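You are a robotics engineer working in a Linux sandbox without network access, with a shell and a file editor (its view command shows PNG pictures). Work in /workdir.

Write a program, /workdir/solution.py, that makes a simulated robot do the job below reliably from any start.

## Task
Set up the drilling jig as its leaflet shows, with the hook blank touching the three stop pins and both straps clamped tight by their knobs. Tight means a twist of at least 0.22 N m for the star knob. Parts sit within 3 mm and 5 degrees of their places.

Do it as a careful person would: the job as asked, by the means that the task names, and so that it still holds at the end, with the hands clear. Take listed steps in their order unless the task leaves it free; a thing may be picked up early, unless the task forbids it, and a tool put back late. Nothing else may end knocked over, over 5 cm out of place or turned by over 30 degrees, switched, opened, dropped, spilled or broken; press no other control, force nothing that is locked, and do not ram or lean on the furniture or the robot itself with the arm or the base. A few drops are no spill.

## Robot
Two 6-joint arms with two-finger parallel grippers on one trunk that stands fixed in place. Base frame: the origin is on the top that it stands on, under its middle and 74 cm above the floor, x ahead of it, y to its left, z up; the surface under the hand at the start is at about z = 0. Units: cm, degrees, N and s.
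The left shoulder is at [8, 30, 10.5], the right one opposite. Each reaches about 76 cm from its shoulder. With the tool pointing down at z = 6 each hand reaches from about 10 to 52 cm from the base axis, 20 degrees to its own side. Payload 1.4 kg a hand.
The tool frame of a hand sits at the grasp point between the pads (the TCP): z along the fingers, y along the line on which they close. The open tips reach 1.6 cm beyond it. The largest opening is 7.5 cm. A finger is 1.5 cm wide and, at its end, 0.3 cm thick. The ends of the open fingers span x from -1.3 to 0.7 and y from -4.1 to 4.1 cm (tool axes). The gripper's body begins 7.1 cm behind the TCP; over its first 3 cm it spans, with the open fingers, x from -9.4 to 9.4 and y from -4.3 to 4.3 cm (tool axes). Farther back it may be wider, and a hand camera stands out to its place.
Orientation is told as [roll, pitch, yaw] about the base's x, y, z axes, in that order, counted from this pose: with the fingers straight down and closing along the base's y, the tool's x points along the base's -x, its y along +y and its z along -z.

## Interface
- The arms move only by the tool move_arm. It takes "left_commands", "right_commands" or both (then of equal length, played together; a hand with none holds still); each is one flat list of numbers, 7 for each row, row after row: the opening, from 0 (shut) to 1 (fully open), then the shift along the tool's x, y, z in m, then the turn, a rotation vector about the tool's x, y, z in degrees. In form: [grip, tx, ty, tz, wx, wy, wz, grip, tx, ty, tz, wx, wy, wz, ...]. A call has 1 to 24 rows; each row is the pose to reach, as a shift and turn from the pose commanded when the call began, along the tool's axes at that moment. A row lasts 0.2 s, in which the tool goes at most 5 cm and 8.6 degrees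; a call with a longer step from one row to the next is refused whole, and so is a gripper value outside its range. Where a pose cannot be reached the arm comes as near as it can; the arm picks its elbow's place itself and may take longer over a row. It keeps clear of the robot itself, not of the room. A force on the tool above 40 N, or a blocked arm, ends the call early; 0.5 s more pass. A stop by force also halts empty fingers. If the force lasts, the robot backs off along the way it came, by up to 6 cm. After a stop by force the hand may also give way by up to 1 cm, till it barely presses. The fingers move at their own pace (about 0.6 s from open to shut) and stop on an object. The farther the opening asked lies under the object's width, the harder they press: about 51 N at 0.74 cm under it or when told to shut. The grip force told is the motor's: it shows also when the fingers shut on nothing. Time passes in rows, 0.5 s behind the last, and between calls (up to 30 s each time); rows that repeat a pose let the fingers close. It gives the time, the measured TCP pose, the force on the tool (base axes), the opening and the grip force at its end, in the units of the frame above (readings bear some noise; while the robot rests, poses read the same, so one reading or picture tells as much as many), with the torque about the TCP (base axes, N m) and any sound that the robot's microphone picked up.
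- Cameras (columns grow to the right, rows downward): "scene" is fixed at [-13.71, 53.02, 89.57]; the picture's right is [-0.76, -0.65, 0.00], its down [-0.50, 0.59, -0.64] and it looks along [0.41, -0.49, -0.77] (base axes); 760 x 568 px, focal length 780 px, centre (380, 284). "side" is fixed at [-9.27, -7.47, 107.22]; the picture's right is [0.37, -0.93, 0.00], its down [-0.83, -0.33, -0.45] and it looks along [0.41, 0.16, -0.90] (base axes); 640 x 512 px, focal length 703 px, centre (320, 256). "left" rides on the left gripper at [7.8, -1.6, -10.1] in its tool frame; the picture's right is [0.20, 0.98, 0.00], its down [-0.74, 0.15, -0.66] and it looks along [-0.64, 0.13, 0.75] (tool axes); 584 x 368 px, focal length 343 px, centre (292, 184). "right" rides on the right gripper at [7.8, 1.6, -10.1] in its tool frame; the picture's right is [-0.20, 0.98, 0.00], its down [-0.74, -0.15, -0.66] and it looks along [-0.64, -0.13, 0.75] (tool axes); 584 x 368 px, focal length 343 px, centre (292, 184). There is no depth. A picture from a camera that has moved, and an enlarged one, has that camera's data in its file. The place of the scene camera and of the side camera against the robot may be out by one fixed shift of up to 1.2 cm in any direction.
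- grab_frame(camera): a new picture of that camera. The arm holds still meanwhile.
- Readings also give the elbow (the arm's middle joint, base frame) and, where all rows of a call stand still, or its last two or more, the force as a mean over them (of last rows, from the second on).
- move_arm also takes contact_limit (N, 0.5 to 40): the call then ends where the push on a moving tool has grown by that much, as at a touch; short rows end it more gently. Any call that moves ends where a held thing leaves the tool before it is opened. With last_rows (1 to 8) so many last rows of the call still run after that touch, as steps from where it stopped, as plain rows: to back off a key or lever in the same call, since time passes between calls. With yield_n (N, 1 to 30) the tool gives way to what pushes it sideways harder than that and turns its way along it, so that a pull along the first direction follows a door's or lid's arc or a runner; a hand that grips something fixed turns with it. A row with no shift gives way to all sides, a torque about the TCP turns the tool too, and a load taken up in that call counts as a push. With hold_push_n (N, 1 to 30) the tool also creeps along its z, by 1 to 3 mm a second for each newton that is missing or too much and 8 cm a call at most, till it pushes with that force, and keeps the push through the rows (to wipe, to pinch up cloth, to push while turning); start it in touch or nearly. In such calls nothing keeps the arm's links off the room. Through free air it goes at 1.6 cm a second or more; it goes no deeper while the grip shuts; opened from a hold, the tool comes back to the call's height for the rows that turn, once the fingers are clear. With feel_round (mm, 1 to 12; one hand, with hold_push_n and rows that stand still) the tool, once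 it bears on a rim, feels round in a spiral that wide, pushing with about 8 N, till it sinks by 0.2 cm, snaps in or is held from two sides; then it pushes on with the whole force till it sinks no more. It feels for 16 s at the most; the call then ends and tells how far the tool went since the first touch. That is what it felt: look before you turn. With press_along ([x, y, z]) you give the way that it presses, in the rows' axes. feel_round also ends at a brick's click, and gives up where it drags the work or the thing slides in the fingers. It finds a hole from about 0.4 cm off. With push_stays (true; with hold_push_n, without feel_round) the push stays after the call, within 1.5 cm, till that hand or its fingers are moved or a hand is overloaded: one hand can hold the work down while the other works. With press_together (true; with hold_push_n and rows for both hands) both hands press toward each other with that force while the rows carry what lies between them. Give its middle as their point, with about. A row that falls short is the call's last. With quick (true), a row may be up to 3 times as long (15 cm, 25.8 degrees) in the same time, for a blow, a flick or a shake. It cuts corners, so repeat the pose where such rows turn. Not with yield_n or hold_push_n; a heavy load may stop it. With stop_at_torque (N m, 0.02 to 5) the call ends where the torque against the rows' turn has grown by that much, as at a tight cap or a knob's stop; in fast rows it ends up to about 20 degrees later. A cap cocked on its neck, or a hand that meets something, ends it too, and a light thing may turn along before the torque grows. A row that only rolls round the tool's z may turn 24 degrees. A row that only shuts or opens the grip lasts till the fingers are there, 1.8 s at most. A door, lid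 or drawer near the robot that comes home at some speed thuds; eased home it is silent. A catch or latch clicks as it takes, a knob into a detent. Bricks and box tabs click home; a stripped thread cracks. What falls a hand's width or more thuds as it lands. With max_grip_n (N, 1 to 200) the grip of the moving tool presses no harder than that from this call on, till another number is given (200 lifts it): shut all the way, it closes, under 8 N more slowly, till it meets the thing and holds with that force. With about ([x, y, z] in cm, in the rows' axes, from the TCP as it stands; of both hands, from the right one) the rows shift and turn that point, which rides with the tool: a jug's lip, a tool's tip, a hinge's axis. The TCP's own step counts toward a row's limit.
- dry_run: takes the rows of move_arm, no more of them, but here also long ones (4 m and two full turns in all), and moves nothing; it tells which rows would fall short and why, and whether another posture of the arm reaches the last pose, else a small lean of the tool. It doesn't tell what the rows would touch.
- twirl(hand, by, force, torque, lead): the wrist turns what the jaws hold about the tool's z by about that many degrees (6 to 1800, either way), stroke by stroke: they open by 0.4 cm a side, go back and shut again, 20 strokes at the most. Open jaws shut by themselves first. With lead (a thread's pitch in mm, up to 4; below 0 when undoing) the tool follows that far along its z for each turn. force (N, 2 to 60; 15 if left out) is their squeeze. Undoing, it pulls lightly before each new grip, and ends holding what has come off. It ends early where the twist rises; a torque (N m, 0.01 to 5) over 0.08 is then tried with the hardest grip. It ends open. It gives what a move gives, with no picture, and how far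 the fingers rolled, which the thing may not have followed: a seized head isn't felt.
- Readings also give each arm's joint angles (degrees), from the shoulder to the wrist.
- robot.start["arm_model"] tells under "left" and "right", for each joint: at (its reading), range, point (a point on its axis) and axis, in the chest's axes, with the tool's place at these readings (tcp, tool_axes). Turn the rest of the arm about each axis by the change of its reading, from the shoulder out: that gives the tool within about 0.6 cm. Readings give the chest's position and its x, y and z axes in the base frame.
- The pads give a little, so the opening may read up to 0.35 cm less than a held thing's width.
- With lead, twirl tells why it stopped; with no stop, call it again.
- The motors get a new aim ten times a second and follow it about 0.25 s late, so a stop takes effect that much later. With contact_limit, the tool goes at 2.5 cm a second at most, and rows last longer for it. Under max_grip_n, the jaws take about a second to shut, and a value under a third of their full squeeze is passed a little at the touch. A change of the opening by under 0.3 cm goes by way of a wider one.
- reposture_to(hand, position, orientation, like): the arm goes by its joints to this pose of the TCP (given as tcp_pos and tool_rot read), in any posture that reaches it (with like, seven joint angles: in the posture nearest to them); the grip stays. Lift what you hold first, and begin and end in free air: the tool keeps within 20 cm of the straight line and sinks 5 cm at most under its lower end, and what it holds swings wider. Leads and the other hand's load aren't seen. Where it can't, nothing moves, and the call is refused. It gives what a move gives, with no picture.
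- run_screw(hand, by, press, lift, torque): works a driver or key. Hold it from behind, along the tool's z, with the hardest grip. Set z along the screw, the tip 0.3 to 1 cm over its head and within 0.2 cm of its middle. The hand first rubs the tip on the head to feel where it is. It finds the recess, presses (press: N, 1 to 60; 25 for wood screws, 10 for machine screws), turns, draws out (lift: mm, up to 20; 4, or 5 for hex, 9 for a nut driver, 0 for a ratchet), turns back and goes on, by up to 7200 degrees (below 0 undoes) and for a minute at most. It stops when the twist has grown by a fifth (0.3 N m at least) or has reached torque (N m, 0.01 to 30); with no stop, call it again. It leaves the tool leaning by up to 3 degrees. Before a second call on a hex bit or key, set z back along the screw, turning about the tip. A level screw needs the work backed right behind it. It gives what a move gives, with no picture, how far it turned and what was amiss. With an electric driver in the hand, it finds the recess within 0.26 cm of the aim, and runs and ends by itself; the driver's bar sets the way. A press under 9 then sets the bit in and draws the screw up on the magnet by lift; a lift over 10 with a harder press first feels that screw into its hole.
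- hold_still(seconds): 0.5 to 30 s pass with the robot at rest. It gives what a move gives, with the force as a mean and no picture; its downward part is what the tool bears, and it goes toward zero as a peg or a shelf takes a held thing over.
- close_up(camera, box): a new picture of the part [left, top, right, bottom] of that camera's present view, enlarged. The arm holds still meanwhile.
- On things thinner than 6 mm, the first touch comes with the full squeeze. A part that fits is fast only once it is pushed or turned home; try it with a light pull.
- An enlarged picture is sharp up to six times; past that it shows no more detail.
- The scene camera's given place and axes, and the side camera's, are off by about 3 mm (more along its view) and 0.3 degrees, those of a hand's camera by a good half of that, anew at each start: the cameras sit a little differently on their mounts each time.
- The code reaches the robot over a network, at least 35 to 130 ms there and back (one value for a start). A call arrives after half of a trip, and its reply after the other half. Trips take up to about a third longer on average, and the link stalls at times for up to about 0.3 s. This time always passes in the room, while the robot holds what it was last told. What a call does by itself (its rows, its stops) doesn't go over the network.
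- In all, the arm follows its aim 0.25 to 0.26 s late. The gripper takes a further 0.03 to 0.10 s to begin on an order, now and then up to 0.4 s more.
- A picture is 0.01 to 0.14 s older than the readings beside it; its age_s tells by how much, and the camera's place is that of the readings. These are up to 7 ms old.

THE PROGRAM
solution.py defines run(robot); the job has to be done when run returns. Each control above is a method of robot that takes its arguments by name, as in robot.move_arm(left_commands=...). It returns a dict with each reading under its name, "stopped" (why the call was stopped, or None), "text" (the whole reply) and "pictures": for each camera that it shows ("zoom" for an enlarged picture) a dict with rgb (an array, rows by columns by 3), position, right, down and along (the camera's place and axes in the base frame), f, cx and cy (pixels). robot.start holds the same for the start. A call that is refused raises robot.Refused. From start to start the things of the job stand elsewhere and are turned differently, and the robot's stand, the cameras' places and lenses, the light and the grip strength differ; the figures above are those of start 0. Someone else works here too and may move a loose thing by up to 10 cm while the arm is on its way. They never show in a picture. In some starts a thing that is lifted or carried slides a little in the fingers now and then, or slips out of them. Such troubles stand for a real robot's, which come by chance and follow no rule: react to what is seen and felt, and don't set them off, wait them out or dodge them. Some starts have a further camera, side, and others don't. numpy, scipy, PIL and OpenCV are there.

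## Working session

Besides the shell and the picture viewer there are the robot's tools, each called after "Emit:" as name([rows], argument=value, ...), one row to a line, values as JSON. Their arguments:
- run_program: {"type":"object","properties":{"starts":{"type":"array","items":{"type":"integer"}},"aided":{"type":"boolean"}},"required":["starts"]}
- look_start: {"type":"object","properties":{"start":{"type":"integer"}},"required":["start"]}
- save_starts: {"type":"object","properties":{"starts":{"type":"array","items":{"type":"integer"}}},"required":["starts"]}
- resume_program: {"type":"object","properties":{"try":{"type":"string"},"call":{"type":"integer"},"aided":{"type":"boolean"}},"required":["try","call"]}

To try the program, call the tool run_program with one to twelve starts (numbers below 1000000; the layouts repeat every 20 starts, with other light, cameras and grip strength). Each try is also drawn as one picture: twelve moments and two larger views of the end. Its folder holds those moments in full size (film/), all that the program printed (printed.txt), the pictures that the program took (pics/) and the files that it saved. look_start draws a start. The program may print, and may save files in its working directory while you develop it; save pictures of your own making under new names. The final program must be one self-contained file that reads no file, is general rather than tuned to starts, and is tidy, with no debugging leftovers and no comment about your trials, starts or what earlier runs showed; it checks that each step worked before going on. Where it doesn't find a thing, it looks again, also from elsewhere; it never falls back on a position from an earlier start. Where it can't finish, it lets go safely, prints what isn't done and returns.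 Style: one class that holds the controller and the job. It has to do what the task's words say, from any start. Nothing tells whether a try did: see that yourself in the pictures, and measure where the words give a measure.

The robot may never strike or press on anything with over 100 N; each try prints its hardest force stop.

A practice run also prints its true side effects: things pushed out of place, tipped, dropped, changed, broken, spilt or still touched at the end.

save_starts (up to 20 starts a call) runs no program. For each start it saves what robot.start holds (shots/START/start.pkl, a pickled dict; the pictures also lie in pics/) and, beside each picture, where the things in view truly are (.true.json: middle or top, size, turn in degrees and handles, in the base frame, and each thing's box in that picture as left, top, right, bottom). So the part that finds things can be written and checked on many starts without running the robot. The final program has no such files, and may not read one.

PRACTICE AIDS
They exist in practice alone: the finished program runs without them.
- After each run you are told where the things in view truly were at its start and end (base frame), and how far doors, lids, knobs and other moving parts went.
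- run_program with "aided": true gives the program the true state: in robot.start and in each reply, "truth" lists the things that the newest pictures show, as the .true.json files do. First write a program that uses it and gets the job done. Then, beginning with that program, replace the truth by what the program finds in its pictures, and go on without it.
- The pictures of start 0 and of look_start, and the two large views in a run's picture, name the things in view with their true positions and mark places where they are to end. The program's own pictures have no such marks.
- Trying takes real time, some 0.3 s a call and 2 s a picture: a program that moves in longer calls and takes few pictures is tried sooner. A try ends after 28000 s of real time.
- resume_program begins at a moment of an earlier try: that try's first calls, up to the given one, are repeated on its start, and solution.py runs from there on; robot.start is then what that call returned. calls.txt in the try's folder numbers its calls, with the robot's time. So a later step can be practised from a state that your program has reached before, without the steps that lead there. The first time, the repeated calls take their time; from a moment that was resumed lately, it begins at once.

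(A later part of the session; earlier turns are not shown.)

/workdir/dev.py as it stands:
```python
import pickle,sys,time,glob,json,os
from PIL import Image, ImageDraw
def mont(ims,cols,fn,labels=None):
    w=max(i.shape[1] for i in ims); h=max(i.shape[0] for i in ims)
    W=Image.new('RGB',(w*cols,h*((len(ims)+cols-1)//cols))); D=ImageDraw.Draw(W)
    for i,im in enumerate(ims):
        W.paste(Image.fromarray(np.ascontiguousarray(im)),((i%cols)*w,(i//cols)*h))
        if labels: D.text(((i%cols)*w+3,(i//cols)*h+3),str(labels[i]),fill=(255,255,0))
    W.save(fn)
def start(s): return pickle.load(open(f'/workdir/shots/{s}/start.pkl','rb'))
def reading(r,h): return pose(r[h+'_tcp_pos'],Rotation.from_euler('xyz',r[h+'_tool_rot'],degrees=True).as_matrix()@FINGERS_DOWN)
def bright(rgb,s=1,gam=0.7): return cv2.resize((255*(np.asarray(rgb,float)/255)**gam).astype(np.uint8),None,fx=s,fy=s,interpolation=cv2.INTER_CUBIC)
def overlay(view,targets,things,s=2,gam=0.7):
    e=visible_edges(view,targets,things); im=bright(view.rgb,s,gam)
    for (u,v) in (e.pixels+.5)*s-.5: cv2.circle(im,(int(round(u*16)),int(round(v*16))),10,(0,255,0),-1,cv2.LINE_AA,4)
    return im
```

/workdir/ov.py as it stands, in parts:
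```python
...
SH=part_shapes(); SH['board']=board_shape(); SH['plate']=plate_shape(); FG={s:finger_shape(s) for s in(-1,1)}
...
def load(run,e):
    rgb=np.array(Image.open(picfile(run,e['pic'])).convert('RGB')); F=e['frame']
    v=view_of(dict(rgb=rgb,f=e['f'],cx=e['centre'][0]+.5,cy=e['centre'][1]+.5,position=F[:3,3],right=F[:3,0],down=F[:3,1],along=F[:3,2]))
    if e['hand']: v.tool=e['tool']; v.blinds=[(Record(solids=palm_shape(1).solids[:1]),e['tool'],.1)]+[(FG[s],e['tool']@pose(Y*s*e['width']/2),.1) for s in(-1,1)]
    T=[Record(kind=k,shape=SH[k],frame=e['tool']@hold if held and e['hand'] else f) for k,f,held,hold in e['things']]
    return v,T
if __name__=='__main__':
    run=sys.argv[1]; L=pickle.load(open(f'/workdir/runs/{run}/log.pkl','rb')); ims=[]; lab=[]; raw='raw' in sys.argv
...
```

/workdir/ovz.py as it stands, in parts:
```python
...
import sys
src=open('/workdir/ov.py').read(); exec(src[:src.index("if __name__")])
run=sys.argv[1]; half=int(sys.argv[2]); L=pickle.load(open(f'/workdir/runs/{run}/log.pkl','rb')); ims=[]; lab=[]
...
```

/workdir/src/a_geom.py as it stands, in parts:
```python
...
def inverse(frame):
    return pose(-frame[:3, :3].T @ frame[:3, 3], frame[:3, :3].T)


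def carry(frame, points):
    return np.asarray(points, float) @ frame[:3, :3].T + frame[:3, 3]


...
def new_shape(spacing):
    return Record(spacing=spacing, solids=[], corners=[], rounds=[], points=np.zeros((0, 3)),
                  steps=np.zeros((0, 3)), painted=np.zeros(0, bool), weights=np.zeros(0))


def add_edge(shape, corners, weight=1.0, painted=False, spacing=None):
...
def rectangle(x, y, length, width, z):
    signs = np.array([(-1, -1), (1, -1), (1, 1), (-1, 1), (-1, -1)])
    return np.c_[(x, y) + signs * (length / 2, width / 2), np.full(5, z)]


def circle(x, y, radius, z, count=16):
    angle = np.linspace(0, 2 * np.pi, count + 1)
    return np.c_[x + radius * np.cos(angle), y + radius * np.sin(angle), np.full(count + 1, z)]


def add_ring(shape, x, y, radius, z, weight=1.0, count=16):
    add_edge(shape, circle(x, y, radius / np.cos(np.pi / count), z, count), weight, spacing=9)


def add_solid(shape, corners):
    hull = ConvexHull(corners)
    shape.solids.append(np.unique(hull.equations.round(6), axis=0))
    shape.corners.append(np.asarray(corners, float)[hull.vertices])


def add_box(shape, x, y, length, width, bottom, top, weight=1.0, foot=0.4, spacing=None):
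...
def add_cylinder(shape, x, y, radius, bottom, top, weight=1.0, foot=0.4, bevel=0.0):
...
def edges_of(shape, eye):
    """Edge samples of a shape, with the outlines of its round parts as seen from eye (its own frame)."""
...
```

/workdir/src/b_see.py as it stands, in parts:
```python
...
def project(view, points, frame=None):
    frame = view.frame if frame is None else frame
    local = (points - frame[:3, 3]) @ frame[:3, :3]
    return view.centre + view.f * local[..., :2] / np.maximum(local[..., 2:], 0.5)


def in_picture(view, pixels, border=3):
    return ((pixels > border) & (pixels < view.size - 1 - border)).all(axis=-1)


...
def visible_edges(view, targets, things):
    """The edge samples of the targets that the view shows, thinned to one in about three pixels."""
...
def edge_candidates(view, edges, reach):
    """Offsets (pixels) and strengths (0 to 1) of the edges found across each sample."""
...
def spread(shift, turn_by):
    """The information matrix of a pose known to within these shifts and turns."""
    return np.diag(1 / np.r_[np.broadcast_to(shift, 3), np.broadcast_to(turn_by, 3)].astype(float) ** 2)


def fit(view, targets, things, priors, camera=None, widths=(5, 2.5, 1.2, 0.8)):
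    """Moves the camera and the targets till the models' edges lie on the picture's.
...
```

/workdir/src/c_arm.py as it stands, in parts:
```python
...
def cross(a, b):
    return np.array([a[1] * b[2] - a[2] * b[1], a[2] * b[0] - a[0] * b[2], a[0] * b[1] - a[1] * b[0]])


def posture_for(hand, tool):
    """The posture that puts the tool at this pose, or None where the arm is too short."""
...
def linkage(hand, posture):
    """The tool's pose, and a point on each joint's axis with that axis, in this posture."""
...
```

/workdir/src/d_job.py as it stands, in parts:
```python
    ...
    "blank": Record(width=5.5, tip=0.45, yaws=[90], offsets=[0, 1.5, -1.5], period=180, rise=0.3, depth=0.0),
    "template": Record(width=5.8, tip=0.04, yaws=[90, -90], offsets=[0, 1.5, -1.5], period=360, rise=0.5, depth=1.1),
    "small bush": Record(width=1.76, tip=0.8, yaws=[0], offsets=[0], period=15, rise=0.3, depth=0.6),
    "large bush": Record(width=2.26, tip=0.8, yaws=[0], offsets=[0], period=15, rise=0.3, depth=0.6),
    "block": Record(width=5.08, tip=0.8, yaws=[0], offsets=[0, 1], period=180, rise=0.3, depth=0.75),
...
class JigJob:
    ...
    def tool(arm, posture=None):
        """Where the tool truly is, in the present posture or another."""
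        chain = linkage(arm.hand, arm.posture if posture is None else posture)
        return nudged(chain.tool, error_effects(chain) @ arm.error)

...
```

```bash
cd /workdir && cat > t12.py <<'EOF'
import glob,sys
exec(''.join(open(f).read() for f in sorted(glob.glob('src/*.py'))+['dev.py']))
np.set_printoptions(precision=2,suppress=True,linewidth=200,floatmode='fixed',sign=' ')
for run in ('006_start0','006_start3','006_start4'):
  L=pickle.load(open(f'runs/{run}/log.pkl','rb'))
  for h in ('left','right'):
    for k in '01':
        A=[];B=[];D=[];prev=None
        for tag,Q,r in L:
            q=posture_for(h,reading(r,h))
            if tag in('sweep'+k,'rand'+k):
                ch=linkage(h,q); J=np.c_[np.cross(ch.axes,ch.tool[:3,3]-ch.points)/100,ch.axes]
                A.append(Q[h]-q); B.append(-J@np.r_[r[h+'_wrist_force'],r[h+'_wrist_torque']]); D.append(q-prev)
            prev=q
        A,B,D=map(np.array,(A,B,D))
        fit_=[np.polyfit(B[:,j],A[:,j],1) for j in range(6)]
        res=np.array([A[:,j]-np.polyval(fit_[j],B[:,j]) for j in range(6)]).T
        print(run,h,k,'q',q.round(),'deg/Nm',np.array([f[0] for f in fit_]),'off',np.array([f[1] for f in fit_]),'res',res.std(0))
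        print('      tau+',np.array([np.median(B[D[:,j]>.2,j]) for j in range(6)]),'tau-',np.array([np.median(B[D[:,j]<-.2,j]) for j in range(6)]),'lag+',np.array([np.median(A[D[:,j]>.2,j]) for j in range(6)]),'lag-',np.array([np.median(A[D[:,j]<-.2,j]) for j in range(6)]))
EOF
python3 t12.py 2>/dev/null
```

```text
006_start0 left 0 q [-8.00 39.00 63.00 78.00  1.00 -8.00] deg/Nm [ 0.37 -0.50  0.21  0.26  1.58  1.81] off [-0.05 -0.07 -0.04 -0.05  0.09 -0.06] res [ 0.18  0.34  0.25  0.26  0.29  0.21]
      tau+ [ 0.09 -0.31  0.91  0.18  0.09  0.03] tau- [-0.08  0.15 -1.17 -0.19 -0.04 -0.05] lag+ [ 0.06  0.27  0.29  0.14  0.35  0.18] lag- [-0.17 -0.45 -0.33 -0.30 -0.26 -0.27]
006_start0 left 1 q [-8.00 39.00 63.00 78.00  1.00 -8.00] deg/Nm [ 0.43 -0.37  0.09  0.11  1.51  2.63] off [ 0.01  0.00 -0.42  0.19  0.08  0.00] res [ 0.16  0.50  0.34  0.30  0.25  0.20]
      tau+ [ 0.14 -0.63  0.98  0.02  0.10  0.07] tau- [-0.23  0.29 -0.96  0.22 -0.13 -0.05] lag+ [ 0.13  0.52 -0.43  0.34  0.29  0.21] lag- [-0.12 -0.73 -0.40  0.12 -0.28 -0.20]
006_start0 right 0 q [  7.00  39.00  62.00  80.00   0.00   8.00] deg/Nm [ 0.59 -0.49  0.23  0.26  1.33  2.29] off [ 0.07 -0.13  0.04 -0.04  0.04  0.13] res [ 0.22  0.38  0.24  0.25  0.24  0.25]
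      tau+ [ 0.25 -0.27  0.82 -0.25  0.09  0.05] tau- [-0.13  0.18 -1.03 -0.19 -0.06 -0.06] lag+ [ 0.16  0.27  0.23  0.12  0.30  0.23] lag- [-0.09 -0.40 -0.24 -0.23 -0.21 -0.14]
006_start0 right 1 q [  7.00  39.00  62.00  80.00   0.00   8.00] deg/Nm [ 0.46 -0.25  0.11  0.10  1.26  2.50] off [-0.02 -0.25  0.20 -0.08  0.02  0.06] res [ 0.18  0.54  0.50  0.34  0.29  0.27]
      tau+ [ 0.28 -0.35  1.10  0.35  0.03  0.04] tau- [-0.12  0.25 -1.48  0.22 -0.04 -0.06] lag+ [ 0.13  0.32  0.42 -0.13  0.31  0.20] lag- [-0.20 -0.95  0.09 -0.21 -0.24 -0.28]
006_start3 left 0 q [-8.00 39.00 63.00 78.00  1.00 -8.00] deg/Nm [ 0.51 -0.64  0.25  0.20  1.53  2.34] off [ 0.02 -0.13 -0.06  0.05  0.09  0.02] res [ 0.16  0.35  0.20  0.22  0.29  0.20]
      tau+ [ 0.15 -0.29  0.62  0.16 -0.01  0.05] tau- [-0.15  0.16 -0.94 -0.05 -0.07 -0.05] lag+ [ 0.12  0.31  0.12  0.22  0.31  0.19] lag- [-0.19 -0.41 -0.34 -0.17 -0.25 -0.18]
006_start3 left 1 q [-8.00 39.00 63.00 78.00  1.00 -8.00] deg/Nm [ 0.30 -0.34  0.14  0.08  1.32  2.31] off [ 0.01  0.03 -0.37  0.20  0.06  0.03] res [ 0.16  0.57  0.28  0.22  0.30  0.21]
      tau+ [ 0.27 -0.62  1.06  0.65  0.03  0.05] tau- [-0.07  0.41 -1.12 -0.42 -0.07 -0.06] lag+ [ 0.18  0.72 -0.17  0.23  0.26  0.23] lag- [-0.16 -0.68 -0.49  0.10 -0.27 -0.25]
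006_start3 right 0 q [  7.00  38.00  63.00  79.00   1.00   8.00] deg/Nm [ 0.34 -0.51  0.32  0.27  1.46  2.38] off [-0.03 -0.13  0.06 -0.13  0.01  0.01] res [ 0.15  0.37  0.22  0.23  0.23  0.22]
      tau+ [ 0.12 -0.09  0.81  0.43  0.10  0.07] tau- [-0.18  0.19 -0.95 -0.23 -0.11 -0.04] lag+ [ 0.06  0.29  0.30  0.11  0.33  0.16] lag- [-0.15 -0.48 -0.27 -0.37 -0.12 -0.20]
006_start3 right 1 q [  7.00  38.00  63.00  79.00   1.00   8.00] deg/Nm [ 0.41 -0.23  0.11  0.12  1.00  2.08] off [-0.06 -0.25  0.18 -0.18  0.03  0.01] res [ 0.15  0.47  0.24  0.33  0.27  0.25]
      tau+ [ 0.26 -0.20  0.95  0.48  0.04  0.01] tau- [-0.12 -0.05 -1.28  0.13 -0.02 -0.06] lag+ [ 0.14  0.25  0.18 -0.13  0.29  0.22] lag- [-0.27 -0.69  0.21 -0.45 -0.24 -0.25]
006_start4 left 0 q [-8.00 39.00 63.00 78.00  1.00 -9.00] deg/Nm [ 0.53 -0.51  0.28  0.29  1.03  1.73] off [-0.03 -0.17 -0.02 -0.02  0.11  0.03] res [ 0.18  0.36  0.25  0.23  0.22  0.22]
      tau+ [ 0.18 -0.25  0.81  0.23  0.09  0.05] tau- [-0.16  0.03 -1.29 -0.34 -0.09 -0.06] lag+ [ 0.19  0.20  0.22  0.25  0.24  0.25] lag- [-0.26 -0.47 -0.33 -0.25 -0.11 -0.16]
006_start4 left 1 q [-8.00 39.00 63.00 78.00  1.00 -9.00] deg/Nm [ 0.50 -0.14  0.06  0.15  1.30  2.71] off [ 0.02 -0.12 -0.27  0.10  0.08  0.09] res [ 0.18  0.54  0.27  0.24  0.25  0.22]
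      tau+ [ 0.22 -0.45  1.21  0.27  0.04  0.04] tau- [-0.17  0.07 -1.09 -0.64 -0.09 -0.08] lag+ [ 0.18  0.66 -0.20  0.20  0.28  0.31] lag- [-0.22 -0.71 -0.58 -0.10 -0.18 -0.17]
006_start4 right 0 q [  7.00  38.00  63.00  79.00   1.00   8.00] deg/Nm [ 0.56 -0.47  0.25  0.27  1.12  2.15] off [ 0.00 -0.01 -0.08  0.03  0.03  0.05] res [ 0.16  0.36  0.26  0.19  0.28  0.23]
      tau+ [ 0.13 -0.31  0.89  0.31  0.14  0.04] tau- [-0.14  0.13 -1.18 -0.21 -0.06 -0.07] lag+ [ 0.18  0.38  0.19  0.23  0.31  0.26] lag- [-0.18 -0.35 -0.39 -0.12 -0.20 -0.21]
006_start4 right 1 q [  7.00  38.00  63.00  79.00   1.00   8.00] deg/Nm [ 0.42 -0.29  0.09  0.12  1.70  2.39] off [-0.03 -0.09 -0.09  0.07  0.02  0.01] res [ 0.16  0.48  0.29  0.20  0.29  0.25]
      tau+ [ 0.11 -0.54  1.30  0.21  0.04  0.06] tau- [-0.20  0.42 -1.11 -0.10 -0.06 -0.05] lag+ [ 0.13  0.48  0.09  0.04  0.28  0.16] lag- [-0.26 -0.74 -0.28  0.02 -0.33 -0.21]
```

```bash
cd /workdir && python3 - <<'EOF'
import pickle
L=pickle.load(open('runs/008_start0/log.pkl','rb'))
print([(e['n'],e['pic'],e['hand'][0],e['width']) for e in L if 579<=e['n']<=600 or 940<e['n']<982])
EOF
python3 ov.py 008_start0 193 194 195 196 197 198
```

```text
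[(579, 193, 'r', 2.77), (584, 194, 'l', 3.9), (586, 195, 'l', 3.9), (589, 196, 'l', 3.94), (600, 197, 'r', 6.67), (942, 298, 'r', 3.65), (944, 299, 'r', 3.65), (947, 300, 'r', 3.65), (950, 301, 'r', 3.65), (952, 302, 'r', 3.65), (956, 303, 'r', 4.84), (961, 304, 'l', 4.74), (963, 305, 'l', 4.74), (969, 306, 'l', 4.74), (977, 307, 'l', 3.66), (979, 308, 'l', 3.66), (981, 309, 'l', 3.66)]
```

View /workdir/tmp/a.png

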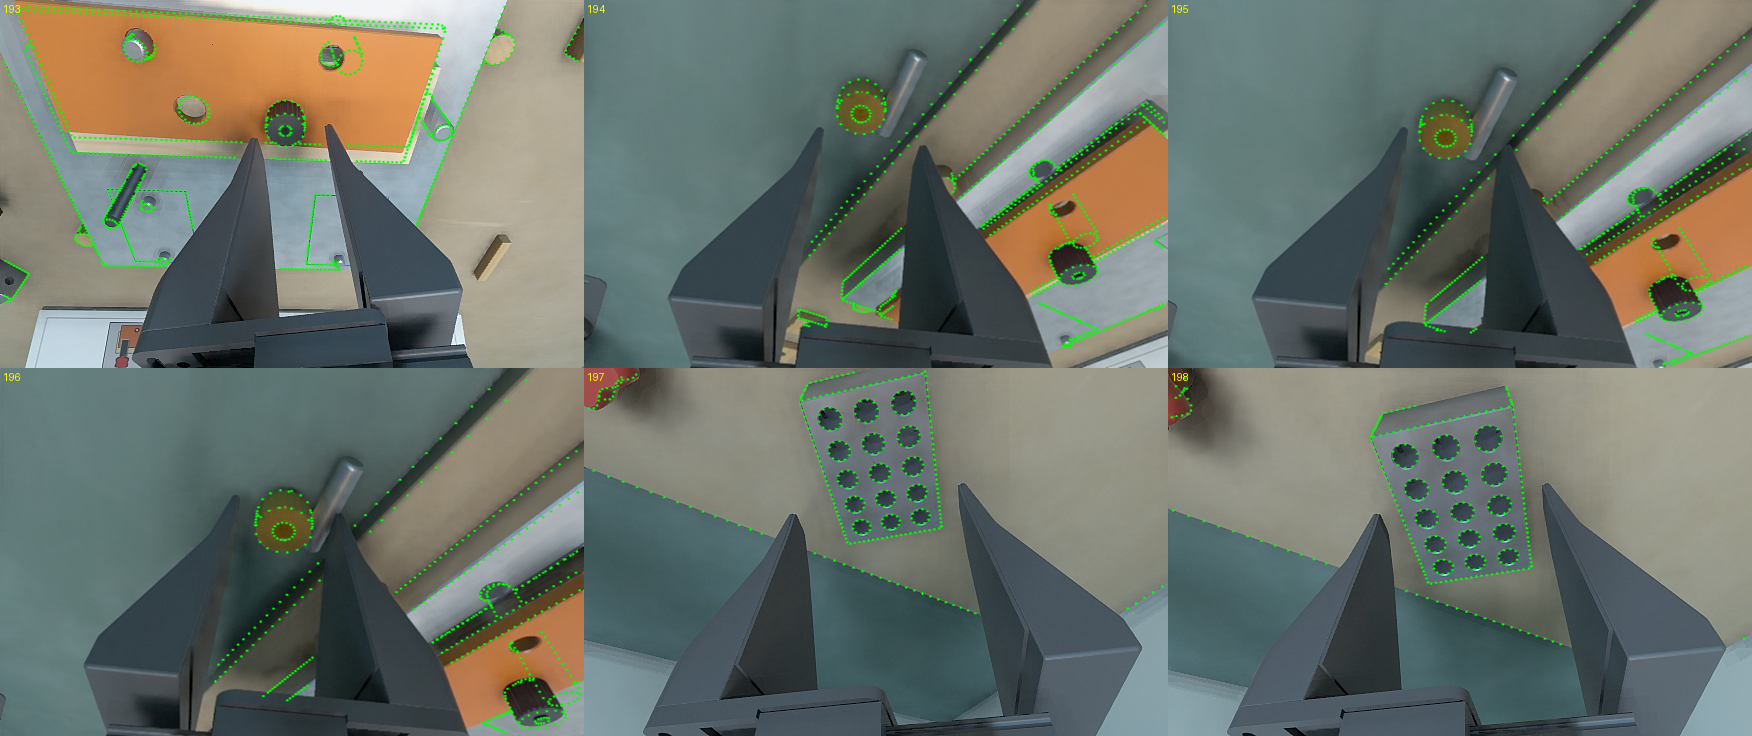

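```bash
cd /workdir && cat > bundle.py <<'EOF'
import sys
src=open('/workdir/ov.py').read(); exec(src[:src.index("if __name__")])
P0=dict(pt=(2.75,.2),pl=(20.5,.02),pw=(24,.02),bx=(-4.95,.2),by=(0,.2),bl=(5.44,.2),bw=(17.94,.2),pz=(.02,.02),
 hx=(-8.25,.05),hy=(4,.02),h3x=(-4.97,.2),h3y=(9.55,.2),hr=(.55,.1),sx=(.2,.2),sy=(6.8,.05),sr=(.38,.1),st=(7.5,.1),kx=(5.81,.2),kl=(7.56,.2),kw=(5.02,.2),ky=(6.8,.2),
 gx=(5.81,.2),gd=(2.86,.2),gr=(.42,.1),gt=(3.45,.3),ox=(12.25,.1),ol=(52,.05),ow=(86,.05),bt=(1.2,.01),
 cx=(7.75,.3),cy=(12.85,.3),c2=(11.1,.3),cr=(.76,.1),ct=(2.2,.3),rx=(-8.75,.05),ry=(24,.05),rs=(2.66,.2),rt=(2.48,.3),ux=(-9.75,.2),ut=(1.92,.3),
 pr=(.5,.1),ph=(4.5,.05),Bw=(5.5,.1),Bl=(18,.1),Bh=(1.87,.1),Tw=(5.8,.1),Tl=(17,.1),Th=(.58,.1),Tpx=(-1.7,.2),Tpy=(4,.1),Tpr=(.525,.1),Tsx=(1.2,.2),Tsy=(2.25,.2),Tsr=(.51,.1),Tlx=(1.2,.2),Tly=(-2.25,.2),Tlr=(.71,.1),
 sh=(.88,.1),ss=(.49,.1),sb=(.27,.1),lh=(1.13,.1),ls=(.69,.1),lb=(.43,.1),un=(.6,.1),uh=(1.9,.05),Kl=(7.62,.1),Kw=(5.08,.1),Kh=(2.51,.1),Kx=(1.43,.1),Ky=(1.55,.1),Kr=(.465,.1),
 Sl=(11.95,.1),Sw=(2.15,.1),S0=(.09,.05),S1=(.92,.1),Sr=(.48,.1),Nr=(1.0,.2),Nh=(1.3,.2),Na=(1.7,.2),Nb=(.24,.2),Nt=(2.43,.1),Nl=(1.35,.2))
def build(p):
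    g=Record(**p); S={k:new_shape(.25) for k in SH}; s=S['board']; s.spacing=.3
    add_box(s,g.ox,0,g.ol,g.ow,0,g.bt,.5,spacing=.7)
    for x,y in [(-g.cx,g.cy),(-g.cx,-g.cy),(g.cx,g.cy),(g.cx,-g.cy),(-g.c2,0),(g.c2,0)]: add_cylinder(s,x,y,g.cr,g.bt,g.ct,.6,0)
    for d in(-5.5,0,5.5): add_box(s,g.rx,g.ry+d,g.rs,g.rs,g.bt,g.rt,.6)
    for y,size,radius in [(-19,2.66,.55),(-25,3.06,.75)]: add_box(s,g.ux,y,size,size,g.bt,g.ut,.6); add_ring(s,g.ux,y,radius,g.ut,.6)
    s=S['plate']; s.spacing=.3
    add_box(s,0,0,g.pl,g.pw,g.bt,g.pt,.8,.3); add_edge(s,rectangle(g.bx,g.by,g.bl,g.bw,g.pt+g.pz),1.5,painted=True)
    for x,y in[(g.hx,-g.hy),(g.hx,g.hy),(g.h3x,g.h3y)]: add_ring(s,x,y,g.hr,g.pt)
    for sg in(-1,1):
        add_edge(s,rectangle(g.kx,sg*g.ky,g.kl,g.kw,g.pt+g.pz),1.5,painted=True); add_cylinder(s,g.sx,sg*g.sy,g.sr,g.pt,g.st,1.5,.5,.06)
        for d in(-g.gd,g.gd): add_cylinder(s,g.gx+d,sg*g.sy,g.gr,g.pt,g.gt,.15,0,.15)
    add_cylinder(S['pin'],0,0,g.pr,0,g.ph,foot=1,bevel=.12); add_box(S['blank'],0,0,g.Bw,g.Bl,0,g.Bh); add_box(S['template'],0,0,g.Tw,g.Tl,0,g.Th,foot=.7)
    for x,y,r in[(g.Tpx,-g.Tpy,g.Tpr),(g.Tpx,g.Tpy,g.Tpr),(g.Tsx,g.Tsy,g.Tsr),(g.Tlx,g.Tly,g.Tlr)]: add_ring(S['template'],x,y,r,g.Th,1.5,20)
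    for k,h,sk,b in[('small bush',g.sh,g.ss,g.sb),('large bush',g.lh,g.ls,g.lb)]:
        add_cylinder(S[k],0,0,sk,0,g.un,.5,1); add_cylinder(S[k],0,0,h,g.un,g.uh,foot=.8,bevel=.06); add_ring(S[k],0,0,b,g.uh)
    add_box(S['block'],0,0,g.Kl,g.Kw,0,g.Kh)
    for x in np.arange(-2,3)*g.Kx:
        for y in(-g.Ky,0,g.Ky): add_ring(S['block'],x,y,g.Kr,g.Kh,.8,10)
    add_box(S['strap'],0,0,g.Sl,g.Sw,g.S0,g.S1,foot=.8); add_ring(S['strap'],0,0,g.Sr,g.S1+.08)
    add_cylinder(S['knob'],0,0,g.Nr,0,g.Nh,.7,1); add_solid(S['knob'],np.vstack([circle(0,0,g.Na-g.Nb+.02,z,12)[:-1] for z in(g.Nl+.02,g.Nt-.02)]))
    a=np.linspace(0,2*np.pi,61); r=g.Na+g.Nb*np.cos(6*a)
    add_edge(S['knob'],np.c_[r*np.cos(a),r*np.sin(a),np.full(61,g.Nt)],1); add_edge(S['knob'],np.c_[r*np.cos(a),r*np.sin(a),np.full(61,g.Nl)],.7)
    return S
names=list(P0); p={k:v[0]+1.3e-4 for k,v in P0.items()}
data=[]
for run,lo,hi,st in[('008_start2',3,165,2),('008_start0',3,10,1),('008_start0',135,297,3)]:
    L=pickle.load(open(f'runs/{run}/log.pkl','rb')); last=None
    for e in L:
        if lo<=e['pic']<=hi and (last is None or np.linalg.norm(e['tool'][:3,3]-last)>.9):
            data.append(load(run,e)); last=e['tool'][:3,3]
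print(len(data))
for it in range(3):
    S=build(p); SP=[build({**p,k:p[k]+1e-5}) for k in names]
    N=np.diag([1/P0[k][1]**2 for k in names]); b=N@np.array([P0[k][0]-p[k] for k in names]); sup=[]
    for v,T in data:
        for t in T: t.shape=S[t.kind]
        T2=[t for t in T if t.kind in('board','plate') or in_picture(v,project(v,t.frame[None,:3,3]),-80)[0]]
        pri={i:(t.frame,spread(.15,1.5)) for i,t in enumerate(T2) if i>1}
        r=fit(v,T2,T2,pri,(v.frame,v.frame,spread(.2,1)),(1.5,.8)); sup.append(r.total)
        rows=[];rhs=[];W=[]
        for i,t in enumerate(T2):
            if r.share[i]<.5: continue
            e=visible_edges(v,[t],T2)
            if len(e.points)<5: continue
            eye=carry(inverse(t.frame),v.frame[:3,3]); base=edges_of(t.shape,eye)[0]
            from scipy.spatial import cKDTree
            idx=cKDTree(base).query(e.local)[1]
            off,stg=edge_candidates(v,e,3); bel=stg**2*np.exp(-.5*(off/.8)**2); tot=bel.sum(1); aim=(bel*off).sum(1)/(tot+1e-9); w=e.weights*tot/(tot+.15)/2
            loc=(e.points-v.frame[:3,3])@v.frame[:3,:3]; sl=np.c_[e.normals,-(e.normals*loc[:,:2]).sum(1)/loc[:,2]]; sl=(sl*v.f/loc[:,2:])@v.frame[:3,:3].T
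            J=np.zeros((len(sl),6*len(T2)+len(names)))
            J[:,:6]=-np.c_[sl,np.radians(np.cross(e.points-v.frame[:3,3],sl))]
            if i>1: J[:,6*i:6*i+6]=np.c_[sl,np.radians(np.cross(e.points-t.frame[:3,3],sl))]
            for k,Sp in enumerate(SP):
                q=edges_of(Sp[t.kind],eye)[0]
                if len(q)==len(base): J[:,6*len(T2)+k]=(((q-base)[idx]/1e-5)@t.frame[:3,:3].T*sl).sum(1)
            rows.append(J); rhs.append(aim); W.append(w)
        if not rows: continue
        J=np.vstack(rows); a=np.concatenate(rhs); w=np.concatenate(W); H=J.T@(J*w[:,None]); g=J.T@(w*a); m=6*len(T2)
        A=H[:m,:m]+np.kron(np.eye(len(T2)),spread(.3,2)); K=np.linalg.solve(A,H[:m,m:]).T
        N+=(H[m:,m:]-K@H[:m,m:])*.2; b+=(g[m:]-K@g[:m])*.2
    d=np.linalg.solve(N,b); sd=np.sqrt(np.diag(np.linalg.inv(N)))
    for k,x in zip(names,d): p[k]+=x*1.3
    print(it,'support',np.mean(sup),flush=True)
print(' '.join('%s %.2f>%.3f(%.0f)'%(k,P0[k][0],p[k],s*1000) for k,s in zip(names,sd)))
EOF
time python3 bundle.py
```

```text
150
0 support 0.7929084570216696
1 support 0.806167095383156
2 support 0.8080534120325236
pt 2.75>2.710(14) pl 20.50>20.487(14) pw 24.00>24.018(15) bx -4.95>-4.977(10) by 0.00>0.002(12) bl 5.44>5.420(9) bw 17.94>17.944(25) pz 0.02>0.062(9) hx -8.25>-8.252(13) hy 4.00>4.008(10) h3x -4.97>-4.985(17) h3y 9.55>9.562(16) hr 0.55>0.537(6) sx 0.20>0.150(11) sy 6.80>6.820(7) sr 0.38>0.374(3) st 7.50>7.483(20) kx 5.81>5.765(12) kl 7.56>7.539(16) kw 5.02>5.013(11) ky 6.80>6.822(7) gx 5.81>5.772(49) gd 2.86>2.874(39) gr 0.42>0.440(24) gt 3.45>3.412(49) ox 12.25>12.244(25) ol 52.00>51.997(47) ow 86.00>85.972(46) bt 1.20>1.195(9) cx 7.75>7.761(10) cy 12.85>12.869(11) c2 11.10>11.135(13) cr 0.76>0.767(5) ct 2.20>2.219(17) rx -8.75>-8.769(14) ry 24.00>23.999(17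) rs 2.66>2.660(8) rt 2.48>2.504(20) ux -9.75>-9.777(16) ut 1.92>1.930(18) pr 0.50>0.501(4) ph 4.50>4.503(43) Bw 5.50>5.479(33) Bl 18.00>18.002(69) Bh 1.87>1.853(31) Tw 5.80>5.779(23) Tl 17.00>17.044(59) Th 0.58>0.532(10) Tpx -1.70>-1.685(10) Tpy 4.00>4.017(16) Tpr 0.53>0.531(5) Tsx 1.20>1.199(11) Tsy 2.25>2.262(16) Tsr 0.51>0.504(7) Tlx 1.20>1.206(10) Tly -2.25>-2.248(14) Tlr 0.71>0.707(6) sh 0.88>0.884(9) ss 0.49>0.472(44) sb 0.27>0.261(11) lh 1.13>1.126(12) ls 0.69>0.693(39) lb 0.43>0.417(10) un 0.60>0.606(41) uh 1.90>1.872(37) Kl 7.62>7.619(32) Kw 5.08>5.081(21) Kh 2.51>2.492(17) Kx 1.43>1.436(6) Ky 1.55>1.554(7) Kr 0.47>0.466(3) Sl 11.95>11.929(55) Sw 2.15>2.129(12) S0 0.09>0.093(39) S1 0.92>0.917(39) Sr 0.48>0.469(8) Nr 1.00>1.034(27) Nh 1.30>1.300(200) Na 1.70>1.710(17) Nb 0.24>0.229(7) Nt 2.43>2.402(41) Nl 1.35>1.293(43)
real	1m18.873s
user	2m8.321s
sys	0m1.369s
```

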